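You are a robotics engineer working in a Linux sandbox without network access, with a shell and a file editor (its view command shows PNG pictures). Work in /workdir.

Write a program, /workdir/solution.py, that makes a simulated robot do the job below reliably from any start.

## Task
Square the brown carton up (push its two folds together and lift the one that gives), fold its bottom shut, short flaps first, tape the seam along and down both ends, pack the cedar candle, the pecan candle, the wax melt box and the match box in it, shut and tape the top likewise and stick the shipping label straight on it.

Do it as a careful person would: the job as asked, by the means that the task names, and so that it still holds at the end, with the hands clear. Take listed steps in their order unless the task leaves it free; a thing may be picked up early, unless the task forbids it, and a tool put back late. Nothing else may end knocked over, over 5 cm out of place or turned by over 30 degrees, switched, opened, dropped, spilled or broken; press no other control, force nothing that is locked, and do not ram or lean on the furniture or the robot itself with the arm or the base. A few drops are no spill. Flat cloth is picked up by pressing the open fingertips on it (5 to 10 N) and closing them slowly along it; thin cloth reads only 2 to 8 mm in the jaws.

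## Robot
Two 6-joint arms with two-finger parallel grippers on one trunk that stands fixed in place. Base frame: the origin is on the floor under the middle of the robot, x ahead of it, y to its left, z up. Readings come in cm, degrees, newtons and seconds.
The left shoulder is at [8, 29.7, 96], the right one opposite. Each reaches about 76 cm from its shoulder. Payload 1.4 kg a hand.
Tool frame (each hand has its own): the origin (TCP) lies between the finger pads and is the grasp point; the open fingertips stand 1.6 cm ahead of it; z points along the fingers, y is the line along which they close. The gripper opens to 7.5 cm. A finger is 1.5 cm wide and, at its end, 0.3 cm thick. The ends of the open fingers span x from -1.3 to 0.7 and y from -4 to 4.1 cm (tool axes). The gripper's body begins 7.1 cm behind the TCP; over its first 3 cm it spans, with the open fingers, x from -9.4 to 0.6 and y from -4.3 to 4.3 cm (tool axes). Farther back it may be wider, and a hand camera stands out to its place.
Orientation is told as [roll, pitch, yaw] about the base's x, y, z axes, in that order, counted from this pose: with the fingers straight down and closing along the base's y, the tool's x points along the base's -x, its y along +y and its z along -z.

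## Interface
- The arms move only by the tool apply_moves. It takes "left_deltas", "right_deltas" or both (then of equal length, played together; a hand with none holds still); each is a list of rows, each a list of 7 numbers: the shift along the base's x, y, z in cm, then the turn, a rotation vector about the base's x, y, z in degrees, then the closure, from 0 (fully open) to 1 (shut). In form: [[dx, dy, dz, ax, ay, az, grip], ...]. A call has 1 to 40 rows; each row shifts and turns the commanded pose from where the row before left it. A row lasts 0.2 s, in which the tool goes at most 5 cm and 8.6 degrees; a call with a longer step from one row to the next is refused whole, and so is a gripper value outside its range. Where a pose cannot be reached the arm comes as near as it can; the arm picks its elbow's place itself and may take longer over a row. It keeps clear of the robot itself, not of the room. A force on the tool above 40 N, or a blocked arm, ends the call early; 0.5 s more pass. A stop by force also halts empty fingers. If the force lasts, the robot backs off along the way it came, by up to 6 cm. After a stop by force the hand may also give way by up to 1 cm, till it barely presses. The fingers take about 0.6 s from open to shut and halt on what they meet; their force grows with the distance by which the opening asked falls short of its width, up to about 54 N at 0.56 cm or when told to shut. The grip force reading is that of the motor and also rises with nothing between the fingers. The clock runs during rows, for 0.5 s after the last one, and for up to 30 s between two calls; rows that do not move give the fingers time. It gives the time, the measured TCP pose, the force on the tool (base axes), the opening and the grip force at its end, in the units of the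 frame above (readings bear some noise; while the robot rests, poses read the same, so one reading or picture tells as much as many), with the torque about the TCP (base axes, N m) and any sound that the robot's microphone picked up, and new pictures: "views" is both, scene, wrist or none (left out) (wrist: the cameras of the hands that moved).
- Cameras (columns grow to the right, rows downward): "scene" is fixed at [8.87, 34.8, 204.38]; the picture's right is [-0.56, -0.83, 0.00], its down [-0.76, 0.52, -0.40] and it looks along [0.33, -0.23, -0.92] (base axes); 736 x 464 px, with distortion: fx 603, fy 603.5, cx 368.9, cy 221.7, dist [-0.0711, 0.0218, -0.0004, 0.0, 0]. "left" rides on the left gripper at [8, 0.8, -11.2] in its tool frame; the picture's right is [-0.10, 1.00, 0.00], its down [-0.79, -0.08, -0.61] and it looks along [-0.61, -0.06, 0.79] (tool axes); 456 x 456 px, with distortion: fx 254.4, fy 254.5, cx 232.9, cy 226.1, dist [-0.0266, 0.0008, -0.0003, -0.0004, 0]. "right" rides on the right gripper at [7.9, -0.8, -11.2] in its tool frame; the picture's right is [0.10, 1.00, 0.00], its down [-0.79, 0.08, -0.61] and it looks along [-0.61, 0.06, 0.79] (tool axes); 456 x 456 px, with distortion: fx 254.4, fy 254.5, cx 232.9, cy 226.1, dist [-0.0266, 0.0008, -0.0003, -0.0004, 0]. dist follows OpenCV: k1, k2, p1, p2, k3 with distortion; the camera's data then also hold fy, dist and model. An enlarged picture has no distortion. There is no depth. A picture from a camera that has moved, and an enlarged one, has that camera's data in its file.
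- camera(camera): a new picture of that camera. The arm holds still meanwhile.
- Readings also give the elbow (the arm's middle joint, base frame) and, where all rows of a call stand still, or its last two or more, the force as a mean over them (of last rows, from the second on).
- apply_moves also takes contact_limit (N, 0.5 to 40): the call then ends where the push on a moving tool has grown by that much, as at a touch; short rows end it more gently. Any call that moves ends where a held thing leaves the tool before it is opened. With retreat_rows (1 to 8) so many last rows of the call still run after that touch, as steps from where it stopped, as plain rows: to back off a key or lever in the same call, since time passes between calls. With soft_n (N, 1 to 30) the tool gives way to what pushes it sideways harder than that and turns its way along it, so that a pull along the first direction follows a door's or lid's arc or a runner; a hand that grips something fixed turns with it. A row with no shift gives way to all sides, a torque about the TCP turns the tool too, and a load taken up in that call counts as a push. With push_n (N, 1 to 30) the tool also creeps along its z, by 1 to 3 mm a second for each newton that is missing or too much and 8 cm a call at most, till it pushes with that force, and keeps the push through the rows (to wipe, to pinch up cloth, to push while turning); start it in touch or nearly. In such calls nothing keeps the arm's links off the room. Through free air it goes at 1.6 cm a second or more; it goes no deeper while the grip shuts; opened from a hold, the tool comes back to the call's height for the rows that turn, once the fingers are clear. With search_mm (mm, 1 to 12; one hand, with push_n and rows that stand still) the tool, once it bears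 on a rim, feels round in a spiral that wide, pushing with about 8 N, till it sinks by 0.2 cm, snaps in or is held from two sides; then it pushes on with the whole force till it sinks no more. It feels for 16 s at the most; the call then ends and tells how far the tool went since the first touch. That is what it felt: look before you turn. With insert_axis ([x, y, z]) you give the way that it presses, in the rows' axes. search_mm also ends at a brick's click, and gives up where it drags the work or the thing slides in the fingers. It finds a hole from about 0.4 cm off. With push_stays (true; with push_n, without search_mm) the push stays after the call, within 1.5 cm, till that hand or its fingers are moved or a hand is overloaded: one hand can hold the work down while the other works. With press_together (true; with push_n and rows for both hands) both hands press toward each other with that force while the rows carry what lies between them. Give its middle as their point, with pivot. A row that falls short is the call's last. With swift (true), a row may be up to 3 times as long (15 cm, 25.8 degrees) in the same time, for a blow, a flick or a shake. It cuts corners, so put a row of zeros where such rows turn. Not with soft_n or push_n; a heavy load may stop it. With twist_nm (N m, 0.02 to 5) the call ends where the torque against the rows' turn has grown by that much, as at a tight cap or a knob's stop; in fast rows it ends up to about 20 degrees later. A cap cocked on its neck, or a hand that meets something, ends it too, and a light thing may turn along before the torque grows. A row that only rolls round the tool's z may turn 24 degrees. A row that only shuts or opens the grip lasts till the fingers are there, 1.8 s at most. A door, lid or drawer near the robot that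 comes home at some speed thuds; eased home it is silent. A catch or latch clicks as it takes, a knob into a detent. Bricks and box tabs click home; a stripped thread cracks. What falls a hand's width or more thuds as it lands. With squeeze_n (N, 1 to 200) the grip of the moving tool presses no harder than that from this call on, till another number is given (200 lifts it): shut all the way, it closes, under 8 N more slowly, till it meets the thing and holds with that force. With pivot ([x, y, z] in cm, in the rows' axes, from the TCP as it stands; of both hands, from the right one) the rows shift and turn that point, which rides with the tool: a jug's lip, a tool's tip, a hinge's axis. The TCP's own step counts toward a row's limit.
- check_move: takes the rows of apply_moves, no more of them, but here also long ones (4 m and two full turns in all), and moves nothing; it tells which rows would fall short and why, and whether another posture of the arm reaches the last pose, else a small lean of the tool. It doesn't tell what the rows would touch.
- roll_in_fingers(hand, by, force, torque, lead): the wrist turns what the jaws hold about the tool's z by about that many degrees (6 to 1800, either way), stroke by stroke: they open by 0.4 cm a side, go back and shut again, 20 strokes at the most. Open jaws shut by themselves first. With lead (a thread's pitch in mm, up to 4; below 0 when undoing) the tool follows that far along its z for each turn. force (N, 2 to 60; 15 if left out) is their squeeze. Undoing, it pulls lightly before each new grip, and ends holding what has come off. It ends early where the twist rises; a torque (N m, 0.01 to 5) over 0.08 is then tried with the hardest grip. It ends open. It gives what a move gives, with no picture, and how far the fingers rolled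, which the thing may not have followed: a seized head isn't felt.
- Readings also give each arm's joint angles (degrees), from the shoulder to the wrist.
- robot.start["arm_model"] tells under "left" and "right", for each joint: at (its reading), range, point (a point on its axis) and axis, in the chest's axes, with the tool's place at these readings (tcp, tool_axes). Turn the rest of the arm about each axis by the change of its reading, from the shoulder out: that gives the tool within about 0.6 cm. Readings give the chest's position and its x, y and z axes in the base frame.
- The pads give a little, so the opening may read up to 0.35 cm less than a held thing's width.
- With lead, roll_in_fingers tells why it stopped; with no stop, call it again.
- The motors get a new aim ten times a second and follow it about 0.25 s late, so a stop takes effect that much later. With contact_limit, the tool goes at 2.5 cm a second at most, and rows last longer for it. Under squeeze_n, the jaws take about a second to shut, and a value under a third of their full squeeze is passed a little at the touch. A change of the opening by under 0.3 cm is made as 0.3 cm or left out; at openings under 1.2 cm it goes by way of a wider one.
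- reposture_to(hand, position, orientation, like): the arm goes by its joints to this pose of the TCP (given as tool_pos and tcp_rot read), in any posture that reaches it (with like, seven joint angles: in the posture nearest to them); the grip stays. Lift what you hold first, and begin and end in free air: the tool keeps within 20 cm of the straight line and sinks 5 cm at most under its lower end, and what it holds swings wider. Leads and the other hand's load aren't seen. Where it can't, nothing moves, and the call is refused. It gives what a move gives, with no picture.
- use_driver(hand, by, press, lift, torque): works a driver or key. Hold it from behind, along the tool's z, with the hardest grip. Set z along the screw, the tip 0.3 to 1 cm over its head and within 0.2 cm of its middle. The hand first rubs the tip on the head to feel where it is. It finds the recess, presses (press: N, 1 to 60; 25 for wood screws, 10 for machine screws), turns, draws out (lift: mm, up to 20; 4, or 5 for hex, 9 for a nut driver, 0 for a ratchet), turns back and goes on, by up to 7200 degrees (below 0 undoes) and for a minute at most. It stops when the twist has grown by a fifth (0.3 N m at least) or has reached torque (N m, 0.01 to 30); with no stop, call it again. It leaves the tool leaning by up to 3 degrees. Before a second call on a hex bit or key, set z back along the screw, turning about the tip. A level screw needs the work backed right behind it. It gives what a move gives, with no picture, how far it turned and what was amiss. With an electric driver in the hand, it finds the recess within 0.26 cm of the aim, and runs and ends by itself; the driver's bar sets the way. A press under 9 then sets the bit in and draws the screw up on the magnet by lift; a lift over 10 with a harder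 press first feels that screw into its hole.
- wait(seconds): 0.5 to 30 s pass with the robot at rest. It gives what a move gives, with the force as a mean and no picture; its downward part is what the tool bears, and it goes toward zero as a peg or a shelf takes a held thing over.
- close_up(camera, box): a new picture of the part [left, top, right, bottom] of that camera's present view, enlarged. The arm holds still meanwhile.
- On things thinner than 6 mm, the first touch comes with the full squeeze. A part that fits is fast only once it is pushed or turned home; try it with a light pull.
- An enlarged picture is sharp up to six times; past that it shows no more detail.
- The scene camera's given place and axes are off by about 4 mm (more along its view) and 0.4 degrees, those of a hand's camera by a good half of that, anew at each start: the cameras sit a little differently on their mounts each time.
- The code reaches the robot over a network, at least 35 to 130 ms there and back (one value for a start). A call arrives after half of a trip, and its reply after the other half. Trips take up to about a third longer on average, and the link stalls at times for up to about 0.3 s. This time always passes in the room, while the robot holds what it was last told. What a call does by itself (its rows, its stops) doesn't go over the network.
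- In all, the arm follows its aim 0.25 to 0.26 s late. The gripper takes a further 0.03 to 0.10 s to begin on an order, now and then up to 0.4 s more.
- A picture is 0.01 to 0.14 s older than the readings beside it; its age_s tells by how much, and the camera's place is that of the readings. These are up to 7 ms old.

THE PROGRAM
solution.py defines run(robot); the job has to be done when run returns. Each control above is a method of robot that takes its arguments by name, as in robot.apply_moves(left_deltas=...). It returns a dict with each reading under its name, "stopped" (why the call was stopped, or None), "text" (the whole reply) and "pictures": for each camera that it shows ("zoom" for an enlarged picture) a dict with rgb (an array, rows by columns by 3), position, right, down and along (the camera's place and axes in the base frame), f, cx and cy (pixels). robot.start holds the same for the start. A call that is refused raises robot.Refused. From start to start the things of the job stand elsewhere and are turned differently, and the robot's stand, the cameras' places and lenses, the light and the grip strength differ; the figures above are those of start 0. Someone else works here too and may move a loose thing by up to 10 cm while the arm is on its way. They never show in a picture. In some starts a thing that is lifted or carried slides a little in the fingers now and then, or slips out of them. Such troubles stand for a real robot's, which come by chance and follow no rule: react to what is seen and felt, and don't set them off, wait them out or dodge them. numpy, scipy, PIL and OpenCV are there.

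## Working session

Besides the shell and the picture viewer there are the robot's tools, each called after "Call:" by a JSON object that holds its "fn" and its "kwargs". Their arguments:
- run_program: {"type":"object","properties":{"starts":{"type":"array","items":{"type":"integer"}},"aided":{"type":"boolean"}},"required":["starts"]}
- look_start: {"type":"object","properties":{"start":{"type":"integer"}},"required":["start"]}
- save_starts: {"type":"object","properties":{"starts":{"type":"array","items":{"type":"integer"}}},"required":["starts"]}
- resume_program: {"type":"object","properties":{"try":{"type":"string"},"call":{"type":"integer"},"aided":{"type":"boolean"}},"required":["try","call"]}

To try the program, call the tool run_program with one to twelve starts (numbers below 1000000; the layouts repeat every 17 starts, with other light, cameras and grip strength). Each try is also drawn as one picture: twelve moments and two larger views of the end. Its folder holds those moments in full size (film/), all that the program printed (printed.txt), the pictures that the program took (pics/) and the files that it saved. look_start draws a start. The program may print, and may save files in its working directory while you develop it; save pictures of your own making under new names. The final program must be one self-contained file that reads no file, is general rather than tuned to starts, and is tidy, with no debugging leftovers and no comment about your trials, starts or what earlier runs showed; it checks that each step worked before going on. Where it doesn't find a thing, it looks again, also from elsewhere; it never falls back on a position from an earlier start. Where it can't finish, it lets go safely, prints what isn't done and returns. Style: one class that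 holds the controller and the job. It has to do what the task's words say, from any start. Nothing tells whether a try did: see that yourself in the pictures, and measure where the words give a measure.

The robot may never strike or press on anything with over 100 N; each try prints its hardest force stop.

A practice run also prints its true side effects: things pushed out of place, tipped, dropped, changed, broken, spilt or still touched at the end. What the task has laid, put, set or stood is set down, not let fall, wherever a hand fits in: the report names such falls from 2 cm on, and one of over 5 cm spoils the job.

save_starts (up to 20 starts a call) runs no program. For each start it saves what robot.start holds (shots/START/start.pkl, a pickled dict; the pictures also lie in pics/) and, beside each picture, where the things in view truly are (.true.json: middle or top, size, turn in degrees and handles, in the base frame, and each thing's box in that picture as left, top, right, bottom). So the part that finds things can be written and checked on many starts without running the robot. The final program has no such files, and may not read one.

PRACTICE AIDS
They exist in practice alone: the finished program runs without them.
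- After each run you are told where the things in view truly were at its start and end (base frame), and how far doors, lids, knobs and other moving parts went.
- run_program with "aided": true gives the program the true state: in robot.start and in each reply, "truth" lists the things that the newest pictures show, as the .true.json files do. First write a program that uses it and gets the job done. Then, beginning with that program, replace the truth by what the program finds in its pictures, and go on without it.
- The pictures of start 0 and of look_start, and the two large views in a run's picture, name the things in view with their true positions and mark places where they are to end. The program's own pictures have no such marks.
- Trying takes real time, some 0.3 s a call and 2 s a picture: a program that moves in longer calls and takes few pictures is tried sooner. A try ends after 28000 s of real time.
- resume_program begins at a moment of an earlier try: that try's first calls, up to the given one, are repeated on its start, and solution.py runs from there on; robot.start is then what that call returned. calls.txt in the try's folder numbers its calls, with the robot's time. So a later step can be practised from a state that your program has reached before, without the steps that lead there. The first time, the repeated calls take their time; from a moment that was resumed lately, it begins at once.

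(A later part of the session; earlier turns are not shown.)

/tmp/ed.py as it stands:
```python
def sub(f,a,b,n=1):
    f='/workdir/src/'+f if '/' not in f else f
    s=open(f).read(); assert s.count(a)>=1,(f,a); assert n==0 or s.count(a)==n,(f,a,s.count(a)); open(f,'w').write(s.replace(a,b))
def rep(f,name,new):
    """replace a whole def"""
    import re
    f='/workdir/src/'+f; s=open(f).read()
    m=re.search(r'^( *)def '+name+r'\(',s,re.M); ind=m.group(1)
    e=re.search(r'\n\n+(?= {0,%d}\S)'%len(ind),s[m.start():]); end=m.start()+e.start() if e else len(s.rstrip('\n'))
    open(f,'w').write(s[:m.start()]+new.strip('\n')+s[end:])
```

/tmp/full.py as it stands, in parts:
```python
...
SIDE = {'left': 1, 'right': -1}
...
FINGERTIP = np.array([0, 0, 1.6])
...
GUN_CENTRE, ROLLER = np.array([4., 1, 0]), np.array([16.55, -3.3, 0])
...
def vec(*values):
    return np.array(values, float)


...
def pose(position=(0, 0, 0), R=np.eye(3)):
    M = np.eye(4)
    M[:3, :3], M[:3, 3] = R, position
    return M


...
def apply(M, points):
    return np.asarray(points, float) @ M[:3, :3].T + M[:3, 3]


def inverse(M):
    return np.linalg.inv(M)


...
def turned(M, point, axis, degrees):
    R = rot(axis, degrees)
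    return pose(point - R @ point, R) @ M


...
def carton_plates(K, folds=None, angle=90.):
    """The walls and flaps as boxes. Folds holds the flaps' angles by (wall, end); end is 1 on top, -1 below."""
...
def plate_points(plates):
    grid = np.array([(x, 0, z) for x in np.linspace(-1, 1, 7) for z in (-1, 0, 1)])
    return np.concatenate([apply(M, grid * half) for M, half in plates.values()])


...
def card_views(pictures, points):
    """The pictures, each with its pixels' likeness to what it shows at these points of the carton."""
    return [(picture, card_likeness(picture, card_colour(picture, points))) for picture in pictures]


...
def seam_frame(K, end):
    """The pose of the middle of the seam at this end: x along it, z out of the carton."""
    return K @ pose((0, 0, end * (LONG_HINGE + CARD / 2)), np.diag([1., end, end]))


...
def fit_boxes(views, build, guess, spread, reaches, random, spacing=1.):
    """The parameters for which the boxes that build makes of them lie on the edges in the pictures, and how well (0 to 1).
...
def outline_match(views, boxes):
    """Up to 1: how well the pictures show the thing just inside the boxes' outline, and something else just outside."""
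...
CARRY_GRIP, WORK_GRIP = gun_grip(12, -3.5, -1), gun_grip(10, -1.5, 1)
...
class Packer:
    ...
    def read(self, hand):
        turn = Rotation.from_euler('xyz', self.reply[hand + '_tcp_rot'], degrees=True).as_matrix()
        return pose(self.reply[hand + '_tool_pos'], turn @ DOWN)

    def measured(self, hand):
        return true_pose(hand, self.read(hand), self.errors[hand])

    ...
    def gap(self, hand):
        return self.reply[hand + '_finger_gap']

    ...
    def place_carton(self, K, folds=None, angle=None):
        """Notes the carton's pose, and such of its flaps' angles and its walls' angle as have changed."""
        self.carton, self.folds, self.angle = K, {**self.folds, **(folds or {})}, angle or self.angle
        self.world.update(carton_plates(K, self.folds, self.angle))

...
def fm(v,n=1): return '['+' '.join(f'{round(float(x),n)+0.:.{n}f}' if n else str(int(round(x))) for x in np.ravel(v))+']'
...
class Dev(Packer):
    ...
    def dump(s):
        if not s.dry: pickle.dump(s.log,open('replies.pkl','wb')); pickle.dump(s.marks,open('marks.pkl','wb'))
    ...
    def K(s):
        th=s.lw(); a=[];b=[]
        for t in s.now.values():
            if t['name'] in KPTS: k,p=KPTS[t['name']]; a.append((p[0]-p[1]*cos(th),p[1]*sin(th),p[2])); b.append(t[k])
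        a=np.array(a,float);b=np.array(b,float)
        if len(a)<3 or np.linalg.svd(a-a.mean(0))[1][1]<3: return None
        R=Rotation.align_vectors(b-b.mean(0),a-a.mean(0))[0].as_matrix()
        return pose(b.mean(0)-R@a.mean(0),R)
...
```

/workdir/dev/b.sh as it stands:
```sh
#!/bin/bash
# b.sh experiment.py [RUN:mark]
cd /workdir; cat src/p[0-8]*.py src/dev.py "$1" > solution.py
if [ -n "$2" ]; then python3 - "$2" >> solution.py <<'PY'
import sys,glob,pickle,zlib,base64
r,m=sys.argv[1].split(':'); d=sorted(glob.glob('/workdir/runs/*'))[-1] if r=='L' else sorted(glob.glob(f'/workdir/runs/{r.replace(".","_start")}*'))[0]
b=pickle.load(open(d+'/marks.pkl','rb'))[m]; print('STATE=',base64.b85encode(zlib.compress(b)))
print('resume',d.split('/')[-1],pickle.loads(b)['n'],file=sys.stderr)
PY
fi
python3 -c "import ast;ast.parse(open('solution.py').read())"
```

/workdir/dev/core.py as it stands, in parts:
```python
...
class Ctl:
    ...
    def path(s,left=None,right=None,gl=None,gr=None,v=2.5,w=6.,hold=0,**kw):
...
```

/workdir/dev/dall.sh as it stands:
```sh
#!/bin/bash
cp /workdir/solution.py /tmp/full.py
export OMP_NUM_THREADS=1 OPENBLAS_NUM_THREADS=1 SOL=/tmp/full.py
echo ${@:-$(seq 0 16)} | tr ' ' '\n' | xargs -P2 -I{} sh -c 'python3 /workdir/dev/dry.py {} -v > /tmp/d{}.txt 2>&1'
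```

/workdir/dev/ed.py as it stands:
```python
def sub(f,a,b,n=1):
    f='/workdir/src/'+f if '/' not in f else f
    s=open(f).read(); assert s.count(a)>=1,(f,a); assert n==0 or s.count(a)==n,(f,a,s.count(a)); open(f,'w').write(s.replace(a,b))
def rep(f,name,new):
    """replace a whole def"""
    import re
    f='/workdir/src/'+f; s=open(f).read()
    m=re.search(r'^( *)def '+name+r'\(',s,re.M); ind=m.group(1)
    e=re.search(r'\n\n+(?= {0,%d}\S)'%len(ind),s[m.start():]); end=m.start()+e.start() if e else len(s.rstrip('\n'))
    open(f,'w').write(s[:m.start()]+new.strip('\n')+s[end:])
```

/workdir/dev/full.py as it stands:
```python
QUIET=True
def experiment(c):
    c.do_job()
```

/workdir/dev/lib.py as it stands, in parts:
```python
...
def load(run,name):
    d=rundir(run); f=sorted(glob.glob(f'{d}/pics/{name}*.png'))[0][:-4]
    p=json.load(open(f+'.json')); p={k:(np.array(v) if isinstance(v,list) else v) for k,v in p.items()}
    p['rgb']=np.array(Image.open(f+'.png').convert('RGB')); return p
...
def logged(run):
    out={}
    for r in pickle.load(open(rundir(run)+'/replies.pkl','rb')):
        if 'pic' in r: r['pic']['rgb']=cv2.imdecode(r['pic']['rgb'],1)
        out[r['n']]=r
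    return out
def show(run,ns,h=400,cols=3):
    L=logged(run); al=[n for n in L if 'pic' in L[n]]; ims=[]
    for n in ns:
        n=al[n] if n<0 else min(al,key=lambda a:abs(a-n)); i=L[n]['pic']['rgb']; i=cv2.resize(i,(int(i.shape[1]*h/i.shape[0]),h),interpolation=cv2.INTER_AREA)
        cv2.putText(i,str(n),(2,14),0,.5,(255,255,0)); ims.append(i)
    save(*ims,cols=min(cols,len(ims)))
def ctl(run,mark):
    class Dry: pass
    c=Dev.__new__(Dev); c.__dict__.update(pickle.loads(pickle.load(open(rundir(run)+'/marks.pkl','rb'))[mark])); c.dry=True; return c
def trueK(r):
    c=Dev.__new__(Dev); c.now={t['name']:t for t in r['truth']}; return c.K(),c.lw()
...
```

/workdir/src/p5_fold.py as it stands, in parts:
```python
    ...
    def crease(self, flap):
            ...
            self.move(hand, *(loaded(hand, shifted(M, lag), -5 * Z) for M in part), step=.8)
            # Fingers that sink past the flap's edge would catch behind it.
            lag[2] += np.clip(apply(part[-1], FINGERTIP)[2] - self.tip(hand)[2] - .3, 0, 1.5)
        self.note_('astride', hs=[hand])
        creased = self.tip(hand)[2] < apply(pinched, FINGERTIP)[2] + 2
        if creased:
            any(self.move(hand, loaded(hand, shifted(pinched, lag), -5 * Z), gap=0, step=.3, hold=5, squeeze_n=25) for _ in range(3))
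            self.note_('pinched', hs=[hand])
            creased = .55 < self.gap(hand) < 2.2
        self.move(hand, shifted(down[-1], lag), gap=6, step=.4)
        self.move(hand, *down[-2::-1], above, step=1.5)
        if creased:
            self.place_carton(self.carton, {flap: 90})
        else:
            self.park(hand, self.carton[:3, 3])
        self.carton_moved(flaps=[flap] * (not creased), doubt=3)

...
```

View /workdir/dev/o.png

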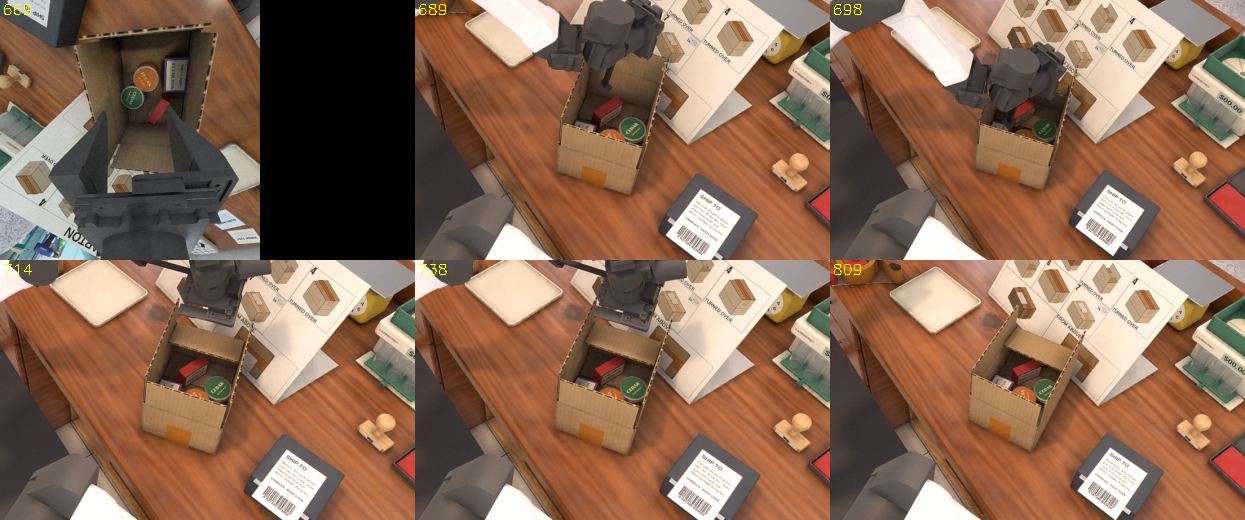

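```bash
cd /workdir && sed -n 42,95p src/p2_see.py; sed -n '/@s5/,/@s9/p' runs/100_start200/log.txt | cut -c1-200 | grep -av "^<hold\|^<skew" | tail -32
```

```text
    def look_at_carton(self, flaps=(), doubt=1.5, hands=(), bent=1.):
        """Fits the carton's place, its walls' angle and these flaps' angles to new pictures. Gives how well they fit.

        Doubt: by how many cm it may have moved. Bent: by how many degrees its walls may have.
        """
        K, folds = self.carton, self.folds
        points = plate_points(carton_plates(K, folds, self.angle))
        pictures = [self.picture('scene', box_corners(pose(points.mean(0)), np.ptp(points, axis=0) / 2 + 2 + doubt))]
        if shown(pictures[0], points).mean() < .7:
            hands = [hand for hand in SIDE if shown(self.placed(hand, self.lens(hand)), points).mean() > .25]
        pictures += [self.picture(hand) for hand in hands]

        def state(p):
            changed = {**folds, **dict(zip(flaps, p[4:]))}
            upright = 0 if abs(K[2, 2]) > .7 else WIDTH / 2 * (sin(p[3]) - sin(self.angle))
            return pose((p[0], p[1], upright), np.eye(3)) @ turned(K, K[:3, 3], Z, p[2]), changed, p[3]

        guess = vec(0, 0, 0, self.angle, *(folds.get(flap, 0) for flap in flaps))
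        spread = vec(1.5, 1.5, 5, bent, *[12] * len(flaps))

        def fit(start):
            views = lambda p: card_views(pictures, plate_points(carton_plates(*state(p))))
            boxes = lambda p: list(carton_plates(*state(p)).values())
            p, edges = fit_boxes(views(start), boxes, start, spread, (4, 2, .8), self.random)
            return p, edges, outline_match(views(p), boxes(p))

        shift = likeliest_shift(pictures[0], card_likeness(pictures[0], self.card), points, doubt)
        p, edges, match = max(fit(guess), fit(np.r_[shift, guess[3:]]), key=lambda found: sum(found[1:]))
        if flaps:
            unfolded = fit(np.r_[p[:4], guess[4:] - 44])
            self.log_('flap', [p[4], unfolded[0][4]], [10 * edges, 10 * unfolded[1]])
            p, edges, match = unfolded if unfolded[1] > edges + .02 else (p, edges, match)
        self.place_carton(*state(p))
        self.seen_(match, len(pictures))
        return match

    def carton_moved(self, **options):
        """Looks at the carton again, farther round if need be. True if it is not where it was."""
        before, angle = self.carton, self.angle
        if self.look_at_carton(**options) < GOOD_FIT:
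            self.place_carton(before, angle=angle)
            if self.look_at_carton(**{**options, 'doubt': 12}) < POOR_FIT:
                self.place_carton(before, angle=angle)
                raise RuntimeError('the carton is lost from sight')
        return apart(before, self.carton) > 1.2

    def till_still(self, **options):
        """Yields anew for as long as the carton is afterwards found to have been moved."""
        for _ in range(4):
            yield
            if not self.carton_moved(**options):
                return
        raise RuntimeError('the carton does not stay in its place')

#501 saw q0.85/1  err[0.1 0.4 0.0]-0,-0 | 
#502 mat[4.8 0.1]0=[4.3 0.3 -3.4]t0
#504 saw q0.84/1  err[0.1 0.4 0.1]-0,-0 | 
#517 saw q0.86/1  err[0.2 0.4 0.1]-0,0 | K[44.2 1.1 81.2] x59
#518 mat[5.2 1.9]-12=[5.0 2.1 -3.4]t0
#520 saw q0.89/1  err[0.2 0.4 0.1]-0,0 | 
#534 saw q0.86/1  err[0.2 0.3 0.1]-0,0 | K[43.7 1.6 81.2] x62
#535 mat[5.5 2.2]-15=[5.2 2.5 -3.4]t0
#537 saw q0.86/1  err[0.2 0.3 0.1]-0,0 | 
#550 saw q0.86/1  err[0.2 0.3 0.1]-0,-0 | K[43.0 2.0 81.2] x64
#551 mat[5.4 2.5]-15=[5.1 2.7 -3.4]t0

@s6=551 t1102 <hold: [0.0 0.0 2.0]0 2.0> <pinch: [40 45 45 40 15 15] > #554 saw q0.84/1  err[0.1 0.2 0.0]-0,-1 | bb90 rb90
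<slid: [0.2 -0.2 1.4]0 8.9> #578 saw q0.84/1  err[0.2 0.4 0.0]-0,0 | fb90 K[45.2 -0.3 81.2]
#588 saw q0.82/1  err[0.2 0.4 0.0]-0,0 | K[45.2 -0.2 81.2]
#589 mat[5.1 2.8]-15=[5.2 2.7 -3.4]t0 wax[-2.5 0.5]0=[-2.6 0.6 -3.1]t5
#591 saw q0.82/1  err[0.2 0.4 0.1]-0,0 | 
#605 saw q0.79/1  err[0.1 0.4 0.1]0,1 | K[44.9 0.2 81.2] x50
#606 mat[4.9 2.5]-15=[5.2 2.6 -3.4]t0 wax[-3.0 4.8]0=[-2.8 4.8 -3.1]t5

@s7=606 t1203 <slid: [0.1 -0.1 1.9]0 7.3> #619 saw q0.78/1  err[0.2 0.4 0.1]-0,0 | lb90
#630 saw q0.78/1  err[0.2 0.4 0.1]-0,0 | 
#631 mat[5.5 2.9]-21=[5.4 3.1 -3.4]t0 wax?[-3.0 4.8]0=[-2.8 4.8 -3.1]t5 ced[2.0 -2.4]0=[2.0 -2.1 -2.7]t6
#633 saw q0.76/1  err[0.2 0.4 0.1]-0,0 | bb90
#646 saw q0.80/1  err[0.1 0.4 0.1]-0,-0 | K[44.9 0.1 81.2]
#647 mat?[5.5 2.9]-21=[4.5 1.2 -2.5]t90 wax?[-3.0 4.8]0=[-2.8 4.7 -3.1]t5 ced[1.8 -4.9]0=[1.8 -4.6 -2.7]t5

@s8=647 t1282 <slid: [0.1 -0.2 1.9]0 9.0> #657 saw q0.80/1  err[0.1 0.4 0.1]-0,-0 | fb90 rb90 K[44.9 0.2 81.2]
#668 saw q0.84/1  err[0.1 0.4 0.1]-0,-1 | bb90 K[44.5 0.5 81.2] x48
#669 mat?[5.5 2.9]-21=[5.0 1.3 -2.5]t90 wax[-2.9 4.8]0=[-2.7 4.8 -3.1]t5 ced[1.5 -4.6]0=[1.8 -4.6 -2.7]t5 pec[-2.5 -1.2]0=[-2.6 -1.3 -2.7]t6

@s9=669 t1328 <work on the carton: [45.0 -1.0 81.3]36 1.7> <hold: [0.0 0.0 2.0]0 2.0> <pinch: [32 60 60 40 0 0] > #673 saw q0.85/1  err[0.0 0.3 0.0]-0,0 | lb90
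```

```bash
cd /workdir && sed -n '/def see_packed/,$p' src/p7_pack.py; grep -n "^BERTHS\|^ITEMS" -B1 -A3 src/p0_geom.py | cut -d- -f2- | cut -c1-170; sed -n '/^def tilt_inside/,/^def tape_share/p' src/p0_vis.py
```

```text
    def see_packed(self, wanted):
        """Notes where the left hand's camera shows the goods in the carton. False if it does not show the wanted one."""
        picture, seen = self.picture('left'), []
        for name in {*self.packed, wanted}:
            M, score = top_of(picture, name, self.carton @ pose(FLOOR * Z), (LENGTH / 2 + .5, WIDTH / 2 + .5))
            if score > (.35 if name == wanted else .5):
                self.packed[name] = shifted(M, FLOOR * Z)
                seen.append(name)
        self.inside(seen)
        return wanted in seen

    def search_carton(self, name):
        """Looks into the open carton from both of its ends. True if the thing is seen in it."""
        for turn, x, y in ('wax melt box', 3, 0), ('wax melt box', 0, -3), ('match box', -1, 0), ('match box', 2, -3):
            M = self.carton @ pose(y * Y) @ fingers_inside(turn, x, -2, 21)
            if self.room('left', [M], 0) > 0:
                self.travel('left', M, gap=0)
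                if self.see_packed(name):
                    return True
        return False

    def put_in(self, name):
        """Lowers the thing that the hand holds onto the carton's floor, and takes the hand out again."""
        _, width, height = ITEMS[name][2]
        self.travel('left', self.way_in(self.carton @ berth(name, self.grip), width)[0])
        slid, score = top_of(self.picture('left'), name, self.measured('left') @ inverse(self.grip) @ pose(-height / 2 * Z), (7, 6))
        self.log_('slid', slid, score * 10)
        if score > .4 and (np.abs(slid[:2, 3]) < (2, .8)).all():
            self.grip = shifted(self.grip, -slid[0, 3] * X)
        at = self.enter(berth(name, self.grip), width)
        self.irep(name, self.grip)
        self.set_down(name, at)
        self.irep(name, self.grip)
        self.packed[name] = pose((*BERTHS[name][:2], FLOOR + height / 2))
        self.leave(at, name)

    def shove(self, name):
        """Pushes the thing along the carton's floor toward a long wall, with the back of one finger."""
        (x, side, far), way = pushed_side(name, self.packed[name]), np.sign(BERTHS[name][2])
        first, last = side - 1.35 * way - .35, side + (far - .2) * way - .2
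        end = np.clip(last, -1.8, 0)
        spread, height = 2 * abs(last - end), max(1, ITEMS[name][2][2] - 1.8)
        finger = lambda y, gap: self.clearest(self.carton @ fingers_inside(name, x, y, height), gap, (0, 0, 10, 12))
        self.reach('left', self.enter(inverse(self.carton) @ finger(first, 0), 0, opening=0))
        self.irep(name, np.eye(4))
        self.reach('left', finger(end, spread), .5)
        self.move('left', gap=spread, hold=3)
        self.irep(name, np.eye(4))
        back = finger(end - .5 * way, spread)
        self.move('left', back, gap=0, hold=4)
        self.leave(back, name)

    def pack(self, name):
        """Stands the carton with its open top up, sets the thing into it, and makes room for the next."""
        self.packing = self.packing_place() if self.packing is None else self.packing
        self.stand_carton(self.packing, 5 if self.packed else 2.5)
        self.park('right', self.carton[:3, 3])
        tilts, misses = [tilt_inside(abs(BERTHS[name][0]))], 0
        for _ in range(9):
            if name in self.packed:
                if not BERTHS[name][2] or pushed_side(name, self.packed[name])[2] < .8 + .5 * self.setbacks:
                    return
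                self.shove(name)
            elif 'item ' + name not in self.world:
                self.find_item(name)
            elif misses == 2 or self.grip_style(name, self.items[name], tilts)[0] < .25 - .5 * self.setbacks:
                self.restage(name)
                misses = 0
            elif self.take_item(name, tilts):
                self.put_in(name)
            else:
                misses += 1
        raise RuntimeError(f'the {name} does not go into the carton')
def tilt_inside(out):
    """The hand's tilt away from its camera that keeps it midway between the short flaps, so far out from the middle."""
    return 6 + 3 * min(out, FARTHEST_OUT)


def lean_inside(name, y):
    """The hand's lean to its side that keeps the wrist midway between the long flaps while the fingers are at y."""
    return np.sign(BERTHS[name][0]) * np.degrees(np.arcsin((y - 2.9) / 19))


def fingers_inside(name, x, y, height):
    """The tool's pose in the carton's frame, turned as for this thing's berth, with the fingertips over the floor there."""
    side = np.sign(BERTHS[name][0])
    return (pose((x, y, FLOOR + height)) @ spun(180 * (side < 0)) @ spun(lean_inside(name, y), 0)
            @ tip_pose(np.zeros(3), rot(X, 180) @ rot(Y, tilt_inside(side * x))))


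def berth(name, grip):
    """The tool's pose in the carton's frame as the thing, held with this grip, meets the floor at its berth."""
    x, y, *_ = BERTHS[name]
    hand = fingers_inside(name, x, y, 0)
    balls = moved_balls(hand @ inverse(grip), item_balls(name))
    return shifted(hand, np.r_[(x, y) - balls[:, :2].mean(0), FLOOR - (balls[:, 2] - balls[:, 3]).min()])


def pushed_side(name, M):
    """Where a finger meets the thing, which lies at M in the carton, in order to push it on; and how far it has yet to go."""
    x, y, far = BERTHS[name]
    way, half = np.sign(far), ITEMS[name][2][1] / 2
    at = np.sign(x) * np.clip(np.sign(x) * M[0, 3] + .3, 1.8, max(FARTHEST_OUT + .6, np.sign(x) * M[0, 3] - 2.2))
    side = M[1, 3] + ((at - M[0, 3]) * M[1, 0] - way * half) / max(M[0, 0], .6)
    return at, side, way * (y + far - way * half - side)


def tape_share(picture, frame, xs):
```

```bash
cd /workdir && grep -n "BERTHS\b\|^ITEMS\|FARTHEST_OUT" -A2 src/p0_*.py | head -14 | cut -d- -f2- | cut -c1-190; sed -n '/def clearest/,/def packing_place/p' src/p7_pack.py | head -50; python3 - <<'EOF'
exec(open('/workdir/dev/lib.py').read())
L=logged('100.200'); c=ctl('100.200','s7'); K=trueK(L[633])[0]
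for n in range(634,646):
    r=L[n]
    if 'left_tool_pos' in r:
        c.reply=r; M=inverse(K)@c.measured('left'); print(n,fm(apply(M,FINGERTIP)),r['left_finger_gap'],fm(K[:3,:3].T@r['left_wrist_force'],0),end=' | ')
show('100.200',[502,551,631,647],260,4)
EOF
grep -aoh "mat?*\[[^]]*\][-0-9]*=\[[^]]*\]t[0-9][0-9]" runs/0[89]*/log.txt runs/100*/log.txt | sort | uniq -c
```

```text
src/p0_vis.py:275:ITEMS = {'match box': ('red', block(6.6, 4, 0, 2.2), vec(6.6, 4, 2.2)),
276-         'wax melt box': ('purple', block(7, 4.8, 0, 2.8), vec(7, 4.8, 2.8)),
277-         'cedar candle': ('green', disc(2.35, 0, 0, 3.8), vec(5.4, 5.4, 3.8)),
-
src/p0_vis.py:280:# then pushed along y. The hand has room in the carton while its fingertips are no farther out along x than FARTHEST_OUT.
2.5, .3, 4.55),
282-          'cedar candle': (2.15, -2.8, -1.75), 'pecan candle': (-2.25, -1.2, 0)}
src/p0_vis.py:283:FARTHEST_OUT = 2.5
284-GUN_RED = [(pose(HANDLE), vec(6.5, 1.05, 1.05))] + [(pose(HUB) @ spun(a), HUB_RADIUS * vec(.988, .197, .002)) for a in np.arange(8) * 22.5]
285-CARRY_GRIP, WORK_GRIP = gun_grip(12, -3.5, -1), gun_grip(10, -1.5, 1)
-
 FARTHEST_OUT, 0), max(ITEMS[name][2][2] / 2 - 1.8, -.3)
310-    return spun(yaw) @ spun(side, 0) @ tip_pose(vec(.2 - back, 0, height), rot(X, 180) @ rot(Y, tilt))
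311-
    def clearest(self, M, gap, play):
        """The pose near M in which the left hand is clearest of the carton and the goods. Play: shifts and turns allowed."""
        K = self.carton
        boxes = [box for part, box in carton_plates(K, self.folds).items() if not part.endswith('-1')]
        boxes += [(K @ at, ITEMS[name][2] / 2) for name, at in self.packed.items() if play[0]]
        steps = self.random.uniform(-1, 1, (600, 4)) * self.random.random((600, 1)) ** .5 * play
        poses = np.array([nudge(np.r_[K[:3, :2] @ step[:2], K[:3, :2] @ step[2:]], apply(M, FINGERTIP)) @ M for step in steps])
        q, margin = self.joints('left', poses)
        balls = self.balls('left', q, gap)
        room = np.array([margin / 3, *(box_gap(balls, box) for box in boxes)])
        k = np.argmin(np.exp(-2 * room.clip(-5)).sum(0) + steps ** 2 @ (.01, .01, .0005, .0005))
        self.tight_(room[:, k].min(), steps[k])
        return poses[k]

    def way_in(self, at, gap):
        """Poses that lead down to this one in the carton."""
        way = [at]
        for rise in (.8, *[2.4] * 8):
            way.append(self.clearest(shifted(way[-1], rise * Z), gap, (1.6, 1.6, 8, 6)))
        return way[:0:-1]

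    def enter(self, inside, gap, opening=None):
        """Takes the hand down to just above this pose in the carton's frame. Gives that pose in the base frame."""
        for _ in self.till_still():
            self.travel('left', self.way_in(self.carton @ inside, gap)[0], gap=opening)
        way = self.way_in(self.carton @ inside, gap)
        for part in (way[:2], way[2:5], way[5:7], way[7:]):
            self.move('left', *(shifted(M, self.lag('left').clip(-.8, .8) * (1, 1, 0)) for M in part), step=1)
        return self.carton @ inside

    def leave(self, at, name):
        """Takes the hand up out of the carton, and sees where the thing lies in it."""
        self.move('left', *self.way_in(at, self.gap('left'))[::-1], step=1.2)
        self.carton_moved()
        if not self.see_packed(name) and not self.search_carton(name):
            self.packed.pop(name, None)

    def see_packed(self, wanted):
        """Notes where the left hand's camera shows the goods in the carton. False if it does not show the wanted one."""
        picture, seen = self.picture('left'), []
        for name in {*self.packed, wanted}:
            M, score = top_of(picture, name, self.carton @ pose(FLOOR * Z), (LENGTH / 2 + .5, WIDTH / 2 + .5))
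            if score > (.35 if name == wanted else .5):
                self.packed[name] = shifted(M, FLOOR * Z)
                seen.append(name)
        self.inside(seen)
        return wanted in seen

    def search_carton(self, name):
        """Looks into the open carton from both of its ends. True if the thing is seen in it."""
634 [5.0 0.7 15.7] 0.71 [1 4 -1] | 635 [4.7 0.5 8.3] 0.0 [0 8 -1] | 636 [4.6 0.7 3.5] 0.0 [0 -1 1] | 637 [3.2 2.1 -2.1] 0.0 [-2 -2 0] | 638 [3.0 1.3 -2.2] 0.0 [-1 -3 1] | 639 [2.8 1.2 -2.2] 0.0 [0 -3 1] | 640 [2.8 1.1 -2.2] 0.0 [-1 -3 2] | 641 [2.7 -0.7 -3.6] 0.0 [0 -1 0] | 642 [2.6 -1.7 -2.4] 0.0 [0 0 -1] | 643 [2.6 -1.7 -2.4] 0.0 [1 2 -1] | 644 [2.7 -1.5 -2.6] 0.0 [0 -1 1] | 645 [4.1 -0.2 16.4] 0.0 [1 -2 -2] |       1 mat?[5.5 2.9]-21=[4.5 1.2 -2.5]t90
      1 mat?[5.5 2.9]-21=[5.0 1.3 -2.5]t90
```

View /workdir/dev/o.png

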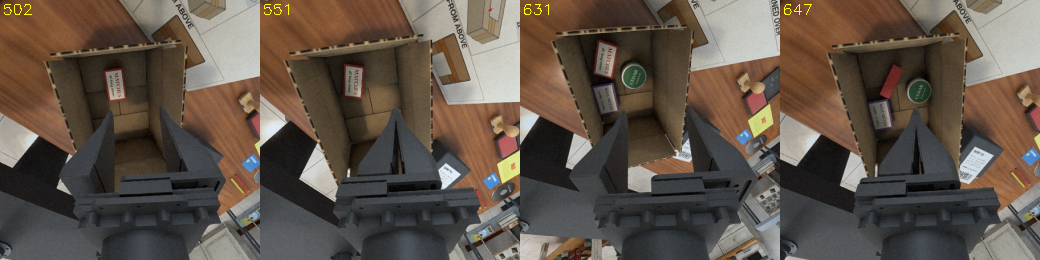

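```bash
cd /workdir && cat > dev/flapset.py <<'EOF'
exec(open('/workdir/dev/lib.py').read())
import re
def job(d):
    out=[]
    if not os.path.exists(d+'/replies.pkl'): return out
    txt=open(d+'/log.txt',errors='replace').read(); L=logged(d); T={}
    for n,r in L.items():
        T={**T,**{t['name']:t.get('now') for t in r.get('truth') or []}}; r['T']=T
    for m in re.finditer(r'<flap: \[([-\d]+)[^>]*> #(\d+) saw q[-\d.]+/(\d)',txt):
        n,k=int(m.group(2)),int(m.group(3)); before=txt[:m.start()]
        w=re.findall(r'<(fold \w+ |crease)',before)[-1]; end=1 if '@s9' in before else -1
        st=L[n]['st']
        if w=='crease': wall='left' if st['folds'].get(('right',end),0)<20 else 'right'
        else: wall=w.split()[1]
        tr=L[n]['T'].get(f'brown carton {wall} {"top" if end>0 else "bottom"} flap')
        if any(t['name']==f'brown carton {wall} {"top" if end>0 else "bottom"} flap' for j in range(k) for t in L[n-j].get('truth') or []):
            out.append(dict(run=os.path.basename(d),n=n,pics=[L[n-j]['pic'] for j in range(k)][::-1],st=st,flap=(wall,end),est=int(m.group(1)),true=tr,what=w[:5]))
    return out
from multiprocessing import Pool
R=sum(Pool(2).map(job,sorted(sum((glob.glob('/workdir/runs/'+a+'*') for a in sys.argv[1:]),[]))),[])
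pickle.dump(R,open('/tmp/flapset.pkl','wb')); print(len(R))
print([(r['run'][:3]+r['run'][9:],r['n'],r['what'],r['flap'][0],r['est'],round(r['true'])) for r in R if abs(r['est']-r['true'])>12 and r['true']>25])
EOF
python3 dev/flapset.py 085 086 092 100
```

```text
296
[('085144', 609, 'fold ', 'front', 85, 31), ('085144', 610, 'fold ', 'front', 86, 31), ('100200', 118, 'fold ', 'left', 47, 61), ('100200', 711, 'creas', 'left', 43, 76), ('100200', 723, 'creas', 'left', 43, 79), ('100200', 735, 'creas', 'left', 43, 80), ('100200', 747, 'creas', 'left', 43, 80), ('100200', 761, 'creas', 'left', 43, 81), ('100200', 773, 'creas', 'left', 43, 81), ('100200', 785, 'creas', 'left', 43, 81), ('100200', 809, 'creas', 'left', 43, 81)]
```

```bash
cd /workdir && cat > dev/flaptest.py <<'EOF'
exec(open('/workdir/dev/lib.py').read())
R=pickle.load(open('/tmp/flapset.pkl','rb'))
def job(r):
    st=r['st']; K,folds,angle,flap=st['K'],st['folds'],st['angle'],r['flap']; rnd=np.random.default_rng(0)
    state=lambda p:(pose((p[0],p[1],0))@turned(K,K[:3,3],Z,p[2]),{**folds,flap:p[4]},p[3])
    def fit(start):
        views=lambda p:card_views(r['pics'],plate_points(carton_plates(*state(p)))); boxes=lambda p:list(carton_plates(*state(p)).values())
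        p,e=fit_boxes(views(start),boxes,start,vec(1.5,1.5,5,1,12),(4,2,.8),rnd); return p,e,outline_match(views(p),boxes(p))
    a=fit(vec(0,0,0,angle,folds.get(flap,46))); o=[a]+[fit(np.r_[a[0][:4],s]) for s in (2,80)]
    return [(x[0][4],x[1],x[2]) for x in o]
from multiprocessing import Pool
R=[r for r in R if r['flap'][0] in SIDE]
O=np.array(Pool(2).map(job,R)); print(len(R))
for r,o in zip(R,O):
    if r['what']=='creas' or (o[2,1]>o[:2,1].max() and abs(o[2,0]-r['true'])>12): print(r['run'],r['n'],r['what'],round(r['true']),fm(o[:,0],0),fm(o[:,1]*10))
EOF
OMP_NUM_THREADS=1 python3 dev/flaptest.py; python3 - <<'EOF'
exec(open('/workdir/dev/lib.py').read())
L=logged('100.200'); c=ctl('100.200','s9'); K=trueK(L[702])[0]
for n in [*range(703,709),*range(715,721)]:
    r=L[n]
    if 'left_tool_pos' in r:
        c.reply=r; M=inverse(K)@c.measured('left'); print(n,fm(apply(M,FINGERTIP)),r['left_finger_gap'],end=' | ')
EOF
```

```text
160
085_start146 122 fold  53 [53 27 86] [6.6 6.6 6.7]
085_start146 146 fold  56 [54 14 90] [5.7 5.3 5.7]
085_start147 126 fold  56 [57 5 72] [5.9 5.5 6.2]
085_start147 152 fold  56 [57 -2 80] [5.7 5.7 5.8]
085_start147 520 fold  56 [56 2 80] [4.8 4.3 4.8]
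085_start147 545 fold  50 [51 -11 94] [5.4 5.2 5.5]
085_start148 145 fold  55 [54 4 100] [5.9 5.7 6.1]
085_start149 109 fold  59 [59 27 80] [6.2 6.1 6.2]
085_start149 133 fold  56 [52 2 91] [5.3 5.2 5.5]
085_start149 528 fold  50 [48 20 80] [4.9 4.8 4.9]
085_start150 553 fold  54 [54 15 79] [4.8 4.5 4.8]
085_start151 548 fold  52 [75 1 75] [2.3 2.0 2.3]
085_start154 108 fold  57 [57 28 75] [6.4 6.0 6.4]
085_start154 134 fold  56 [54 -2 90] [5.9 5.7 5.9]
085_start154 533 fold  52 [51 -4 90] [5.5 5.5 5.6]
086_start171 133 fold  55 [52 2 97] [5.8 5.7 6.1]
086_start171 518 fold  49 [47 26 80] [5.0 4.9 5.1]
086_start176 576 fold  52 [50 7 80] [4.9 4.9 5.0]
086_start177 133 fold  56 [54 3 80] [5.7 5.7 5.9]
086_start180 147 fold  56 [53 3 99] [6.3 6.1 6.5]
086_start180 597 fold  51 [49 2 86] [5.2 5.1 5.3]
086_start184 126 fold  58 [58 -15 118] [5.1 4.7 5.5]
092_start196 147 fold  56 [55 4 99] [5.9 5.8 6.2]
100_start189 568 fold  52 [51 26 82] [5.0 5.0 5.0]
100_start199 151 fold  54 [54 5 80] [5.3 5.2 5.4]
100_start200 711 creas 76 [78 -11 78] [5.1 4.5 5.1]
100_start200 723 creas 79 [43 -18 81] [5.0 4.6 5.1]
100_start200 735 creas 80 [43 -13 81] [5.5 5.3 5.8]
100_start200 747 creas 80 [43 -14 82] [4.9 4.6 5.2]
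100_start200 761 creas 81 [42 -11 82] [5.0 4.5 5.1]
100_start200 773 creas 81 [42 -5 81] [4.7 4.3 4.9]
100_start200 785 creas 81 [43 -1 82] [4.4 4.1 4.7]
100_start200 809 creas 81 [43 -2 83] [4.6 4.1 4.8]
100_start201 149 fold  56 [55 3 117] [6.1 6.0 6.3]
100_start201 642 fold  50 [48 2 80] [5.1 5.0 5.2]
100_start203 549 fold  52 [51 -4 80] [4.5 4.5 4.5]
100_start205 598 fold  49 [49 -1 80] [4.4 4.3 4.4]
100_start213 120 fold  51 [52 25 77] [5.7 5.7 5.8]
100_start213 146 fold  55 [56 2 93] [5.8 5.4 5.8]
100_start213 159 creas 78 [75 7 80] [6.4 5.8 6.4]
100_start213 585 fold  48 [48 -10 78] [4.9 4.5 5.0]
703 [10.3 4.3 10.8] 5.98 | 704 [9.4 4.4 2.3] 5.98 | 705 [9.0 4.5 1.0] 5.98 | 706 [9.4 4.5 1.0] 4.45 | 707 [9.2 4.4 1.4] 6.05 | 708 [10.5 4.6 11.8] 6.05 | 715 [10.4 4.3 11.3] 6.05 | 716 [9.1 4.8 1.6] 6.05 | 717 [9.0 4.8 1.1] 6.05 | 718 [9.5 4.6 1.2] 4.22 | 719 [9.2 4.6 1.5] 6.05 | 720 [10.6 4.4 12.2] 6.02 | 
```

```bash
cd /workdir && cat > /tmp/e.py <<'EOF'
exec(open('/workdir/dev/ed.py').read())
sub('p5_fold.py','''            creased = .55 < self.gap(hand) < 2.2
''','''            creased = .55 < self.gap(hand) < 2.2
            if self.gap(hand) >= 2.2:
                # The fingers have met something under the flap, but have bent it far down all the same.
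                self.place_carton(self.carton, {flap: 78})
''')
EOF
python3 /tmp/e.py; for s in 200 201; do sed -n '/@s4/,/@s5/p' runs/100_start$s/log.txt | grep -ao "<tape[^>]*>\|<wall[^>]*>\|<grip[^>]*>\|#[0-9]* NOTE heard.\{0,30\}snap\|<: [^>]*>\|@e[0-9]*=[0-9]*" | sed 's/NOTE heard//; s/\[\] //' | tr '\n' ' '; echo; echo; done; grep -aoh "<held: [^>]*>\|<label lies[^>]*>" runs/100*/log.txt | tr '\n' ' '
```

```text
@e1=207 <grip: [-1 -6 -1] 6.7> <grip: [-1 1 0] 7.7> <: 0.5 0.1> #257  snap <tape: 1.0> <grip: [0 5 0] 7.5> #288  snap #296  snap <grip: [0 7 0] 7.7> <: 1.0 1.2> <: 0.5 -0.2> #324  snap <: -0.7 -1.2> <: -0.7 -2.4> <: -0.7 -1.5> <: -0.7 -0.1> <: -0.7 -0.1> #353  snap @e2=356 #360  snap <grip: [0 2 0] 8.3> <grip: [0 5 -1] 7.4> <: 0.5 -0.2> #427  snap <tape: 1.0> <wall: 1.0> <grip: [0 -1 0] 8.9> 

<grip: [0 -4 -1] 7.3> <grip: [0 1 0] 7.6> <: 0.5 0.1> #249  snap <tape: 1.0> <grip: [-1 5 -2] 8.2> #279  snap <: 0.5 0.1> #289  snap <grip: [1 1 0] 8.2> <: 1.0 1.1> #316  snap <: 0.5 0.1> #325  snap @e1=330 <grip: [0 -6 1] 9.4> <grip: [0 3 0] 7.7> <: 0.5 0.1> #403  snap <tape: 1.0> <wall: 1.0> <grip: [1 -2 0] 8.9> 

<held: [32] > <held: [85] > <label lies: [-0.6 -0.4 0.0]0 0.0> <held: [97] 0.1 0.0 0.4> <label lies: [-0.3 -0.3 0.0]1 0.0> <held: [86] > <label lies: [-0.6 -0.2 0.0]0 0.0> <held: [97] 0.1 0.0 -0.1> <label lies: [-0.1 0.0 0.0]1 0.0> <held: [85] 0.3 0.4 0.9> <label lies: [0.0 0.1 0.0]0 0.0> <held: [83] -0.2 0.3 2.9> <label lies: [-0.4 0.1 0.0]-0 0.0> <held: [86] -0.1 0.0 1.0> <label lies: [-0.2 0.0 0.0]0 0.0> 
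```

```bash
cd /workdir && cat > dev/snaps.py <<'EOF'
exec(open('/workdir/dev/lib.py').read())
import re
def job(d):
    out=[]
    if not os.path.exists(d+'/replies.pkl'): return out
    txt=open(d+'/log.txt',errors='replace').read(); L={r['n']:r for r in pickle.load(open(d+'/replies.pkl','rb'))}
    try: c=ctl(d,'s4')
    except: return out
    ns=sorted(L); K=None; gap=9
    for n in ns:
        r=L[n]; gap=r.get('left_finger_gap',gap)
        if 'pic' in r and r['st']['cam']=='scene' and r.get('truth'):
            k=trueK(r)[0]; K=K if k is None else k
        if 'pic' in r and r['st']['cam']=='left' and 1.9<gap<2.4 and abs(r['st']['M']['left'][2,2])<.5 and r['st']['M']['left'][2,3]<104 and K is not None:
            nxt=[m for m in ns if m>n and 'pic' in L[m]]
            if not nxt: continue
            grip=L[nxt[0]]['st']['grip']; e=np.sign(K[2,2]); S=seam_frame(K,e); Se=seam_frame(r['st']['K'],e); rows=[]
            for m in range(n+1,nxt[0]):
                if 'left_tool_pos' not in L[m]: continue
                c.reply=L[m]; T=inverse(Se)@c.measured('left')@inverse(grip)
                rows.append([*apply(T,ROLLER),np.degrees(np.arctan2(T[0,0],-T[2,0])),'snap' in (L[m].get('heard') or ''),*(Se[:3,:3].T@L[m]['left_wrist_force']),np.degrees(np.arcsin(T[2,2])),np.degrees(np.arcsin(T[0,2]))])
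            rows=np.array(rows,float)
            if rows[0,0]<-10: out.append((os.path.basename(d),n,e,rows,(inverse(Se)@S)[:3,3],(grip-WORK_GRIP)[:3,3]))
    return out
from multiprocessing import Pool
R=sum(Pool(2).map(job,sorted(sum((glob.glob('/workdir/runs/'+a+'*') for a in sys.argv[1:]),[]))),[])
pickle.dump(R,open('/tmp/snaps.pkl','wb'))
bad=[r for r in R if r[3][r[3][:,4].argmax(),0]<10 and r[3][:,4].any()]; good=[r for r in R if not any(r is b for b in bad)]
print(len(good),len(bad))
for r in bad:
    k=r[3][:,4].argmax(); print(r[0],r[1],int(r[2]),k,'err',fm(r[4]),'g',fm(r[5]),' '.join(fm(x[[0,2,3]]) for x in r[3][max(k-2,0):k+1]),'touch',fm(r[3][1,:3]),fm(r[3][k,8:],0))
for e in (-1,1):
    G=np.array([r[3][:8] for r in good if r[2]==e]); print(e,len(G),'mean',' '.join(fm(x[[0,2,3]]) for x in G.mean(0)[1:]),'sd',fm(G.std(0)[1:,[0,2,3]].mean(0)),fm(G.mean(0)[4,8:],0),'err',fm(np.mean([r[4] for r in good if r[2]==e],0)))
EOF
python3 dev/snaps.py 085 086 092 097 100
```

```text
16 15
085_start144 686 1 6 err [0.3 -0.1 -0.1] g [-0.2 -0.1 -0.4] [-10.7 1.1 6.7] [-8.4 2.2 4.4] [-7.7 1.5 -1.1] touch [-11.0 0.2 -5.5] [-1 1]
085_start144 746 1 2 err [0.3 -0.1 -0.1] g [-0.1 0.0 0.0] [-13.1 -6.7 3.1] [-11.1 -6.5 6.8] [-10.9 -3.5 7.0] touch [-11.1 0.5 -6.5] [1 -1]
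085_start146 711 1 6 err [-0.2 -0.4 -0.1] g [-0.2 -0.1 0.0] [-10.4 1.0 7.7] [-9.0 1.7 4.8] [-8.5 1.1 -1.4] touch [-11.2 0.0 -5.7] [0 1]
085_start146 783 1 2 err [-0.2 -0.4 -0.1] g [-0.4 -0.1 -0.3] [-13.7 -5.9 3.2] [-11.1 -5.4 7.8] [-11.0 -3.1 7.7] touch [-11.1 -0.2 -5.4] [1 -1]
085_start149 618 1 2 err [0.1 -0.1 -0.1] g [0.0 0.1 -0.5] [-13.8 -5.2 2.9] [-11.0 -4.9 7.6] [-10.8 -2.8 7.2] touch [-11.0 -0.6 -4.9] [0 -1]
085_start150 714 1 2 err [0.5 -0.2 -0.1] g [0.1 -0.2 -0.3] [-13.5 -5.1 2.6] [-11.1 -5.2 7.2] [-10.9 -3.2 7.4] touch [-11.1 -0.5 -5.2] [1 0]
085_start151 649 1 1 err [0.1 0.0 -0.1] g [0.1 0.0 0.2] [-14.0 -5.3 2.9] [-11.2 -5.0 7.8] touch [-11.2 -0.2 -5.0] [-2 -1]
085_start154 622 1 2 err [0.1 0.2 -0.1] g [0.0 -0.1 -0.4] [-13.8 -5.9 3.0] [-11.2 -5.5 7.5] [-11.0 -3.2 7.4] touch [-11.2 0.1 -5.5] [0 -1]
085_start155 852 1 2 err [0.5 -0.4 -0.1] g [0.3 0.0 -0.8] [-13.7 -5.9 2.4] [-11.1 -5.4 7.0] [-10.5 -3.1 7.2] touch [-11.1 0.3 -5.4] [1 0]
085_start157 642 1 2 err [0.8 -0.7 -0.1] g [0.3 0.0 -0.5] [-13.3 -6.7 3.0] [-10.6 -6.4 7.7] [-10.5 -3.7 7.2] touch [-10.6 0.5 -6.4] [1 0]
086_start173 645 1 2 err [0.6 -0.2 -0.1] g [0.1 0.0 -0.3] [-13.6 -3.1 2.6] [-11.2 -4.9 7.3] [-11.0 -2.6 6.8] touch [-11.2 -0.5 -4.9] [0 -1]
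086_start174 766 1 2 err [0.5 -0.2 -0.1] g [-0.1 0.0 0.0] [-13.9 -3.0 2.5] [-11.5 -4.9 6.6] [-11.3 -3.3 7.1] touch [-11.5 -0.9 -4.9] [1 -1]
086_start176 666 1 40 err [-0.1 0.1 -0.1] g [-0.4 -0.1 -0.7] [5.1 -0.5 -67.2] [1.8 0.7 -62.0] [-0.9 0.8 -54.8] touch [-11.2 -1.0 -3.8] [2 8]
086_start180 688 1 2 err [0.0 0.2 -0.1] g [-0.1 0.0 0.3] [-13.9 -3.4 2.6] [-11.1 -4.8 7.5] [-10.8 -3.0 7.4] touch [-11.1 -1.0 -4.8] [0 0]
100_start203 634 1 2 err [-0.5 0.6 0.0] g [-0.3 0.1 0.4] [-14.0 -3.4 2.4] [-11.4 -5.0 6.8] [-11.2 -3.1 6.5] touch [-11.4 -0.8 -5.0] [0 0]/workdir/dev/snaps.py:33: RuntimeWarning: Mean of empty slice.
  G=np.array([r[3][:8] for r in good if r[2]==e]); print(e,len(G),'mean',' '.join(fm(x[[0,2,3]]) for x in G.mean(0)[1:]),'sd',fm(G.std(0)[1:,[0,2,3]].mean(0)),fm(G.mean(0)[4,8:],0),'err',fm(np.mean([r[4] for r in good if r[2]==e],0)))
numpy/_core/_methods.py:144: RuntimeWarning: invalid value encountered in scalar divide
  ret = ret.dtype.type(ret / rcount)
Traceback (most recent call last):
  File "/workdir/dev/snaps.py", line 33, in <module>
    G=np.array([r[3][:8] for r in good if r[2]==e]); print(e,len(G),'mean',' '.join(fm(x[[0,2,3]]) for x in G.mean(0)[1:]),'sd',fm(G.std(0)[1:,[0,2,3]].mean(0)),fm(G.mean(0)[4,8:],0),'err',fm(np.mean([r[4] for r in good if r[2]==e],0)))
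                                                                                                            ~~~~~~~~~^^^^
IndexError: invalid index to scalar variable.
```

```bash
cd /workdir && sed -i "s/\[2,3\]<104/[2,3]<125/; s/abs(r\['st'\]\['M'\]\['left'\]\[2,2\])<.5/abs(r['st']['M']['left'][2,2])<.6/; s/^bad=.*/for r in R: r[3][:3,4]=0\n&/" dev/snaps.py && python3 dev/snaps.py 085 086 092 097 100 2>&1 | cut -c1-220
```

```text
61 8
085_start144 686 1 6 err [0.3 -0.1 -0.1] g [-0.2 -0.1 -0.4] [-10.7 1.1 6.7] [-8.4 2.2 4.4] [-7.7 1.5 -1.1] touch [-11.0 0.2 -5.5] [-1 1]
085_start146 711 1 6 err [-0.2 -0.4 -0.1] g [-0.2 -0.1 0.0] [-10.4 1.0 7.7] [-9.0 1.7 4.8] [-8.5 1.1 -1.4] touch [-11.2 0.0 -5.7] [0 1]
086_start176 666 1 40 err [-0.1 0.1 -0.1] g [-0.4 -0.1 -0.7] [5.1 -0.5 -67.2] [1.8 0.7 -62.0] [-0.9 0.8 -54.8] touch [-11.2 -1.0 -3.8] [2 8]
100_start200 276 -1 11 err [-0.2 -0.2 0.0] g [-0.1 0.2 -0.9] [-4.8 1.1 -18.9] [-0.4 1.0 -32.9] [3.9 0.9 -41.4] touch [-11.1 -0.4 -4.3] [1 1]
100_start200 311 -1 12 err [-0.1 -0.2 0.0] g [-0.3 0.1 -1.3] [-3.8 1.4 -19.1] [0.3 1.1 -32.0] [4.3 1.1 -40.5] touch [-11.0 -0.3 -4.4] [1 0]
100_start201 267 -1 11 err [-0.2 0.2 0.0] g [0.1 -0.1 -0.7] [-4.6 1.0 -18.3] [-0.3 0.8 -32.5] [3.8 0.7 -41.2] touch [-11.0 -0.2 -4.5] [2 1]
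100_start201 304 -1 11 err [-0.2 0.2 0.0] g [0.2 -0.1 -0.9] [-4.3 1.1 -18.4] [-0.5 0.9 -32.8] [4.1 0.8 -41.1] touch [-11.0 -0.3 -4.4] [2 1]
100_start205 242 -1 12 err [0.0 0.0 0.0] g [0.1 0.0 -0.4] [-0.9 0.9 -32.6] [3.4 0.9 -41.7] [7.1 0.9 -45.6] touch [-11.3 -0.5 -4.6] [1 2]
-1 33 mean [-11.1 -4.7 7.3] [-10.9 -3.2 7.5] [-11.1 -1.1 7.0] [-10.5 0.8 7.4] [-9.1 1.8 4.7] [-8.2 1.1 -0.7] [-7.2 0.9 -7.3] sd [0.3 0.4 1.1] [0 -1] err [0.0 0.0 -0.1]
1 28 mean [-11.2 -4.9 7.2] [-11.0 -3.0 7.1] [-11.1 -1.1 6.7] [-10.5 0.9 7.2] [-9.0 1.7 4.7] [-8.3 1.1 -0.9] [-7.3 1.0 -7.0] sd [0.3 0.4 1.1] [-1 -1] err [0.1 -0.1 -0.1]
```

```bash
cd /workdir && rm -rf bak/src_100 && cp -r src bak/src_100 && dev/b.sh dev/full.py && dev/dall.sh 3 13; for i in 3 13; do grep -ac "Could not" /tmp/d$i.txt; grep -ac "s14" /tmp/d$i.txt; done
```

```text
0
2
0
2
```

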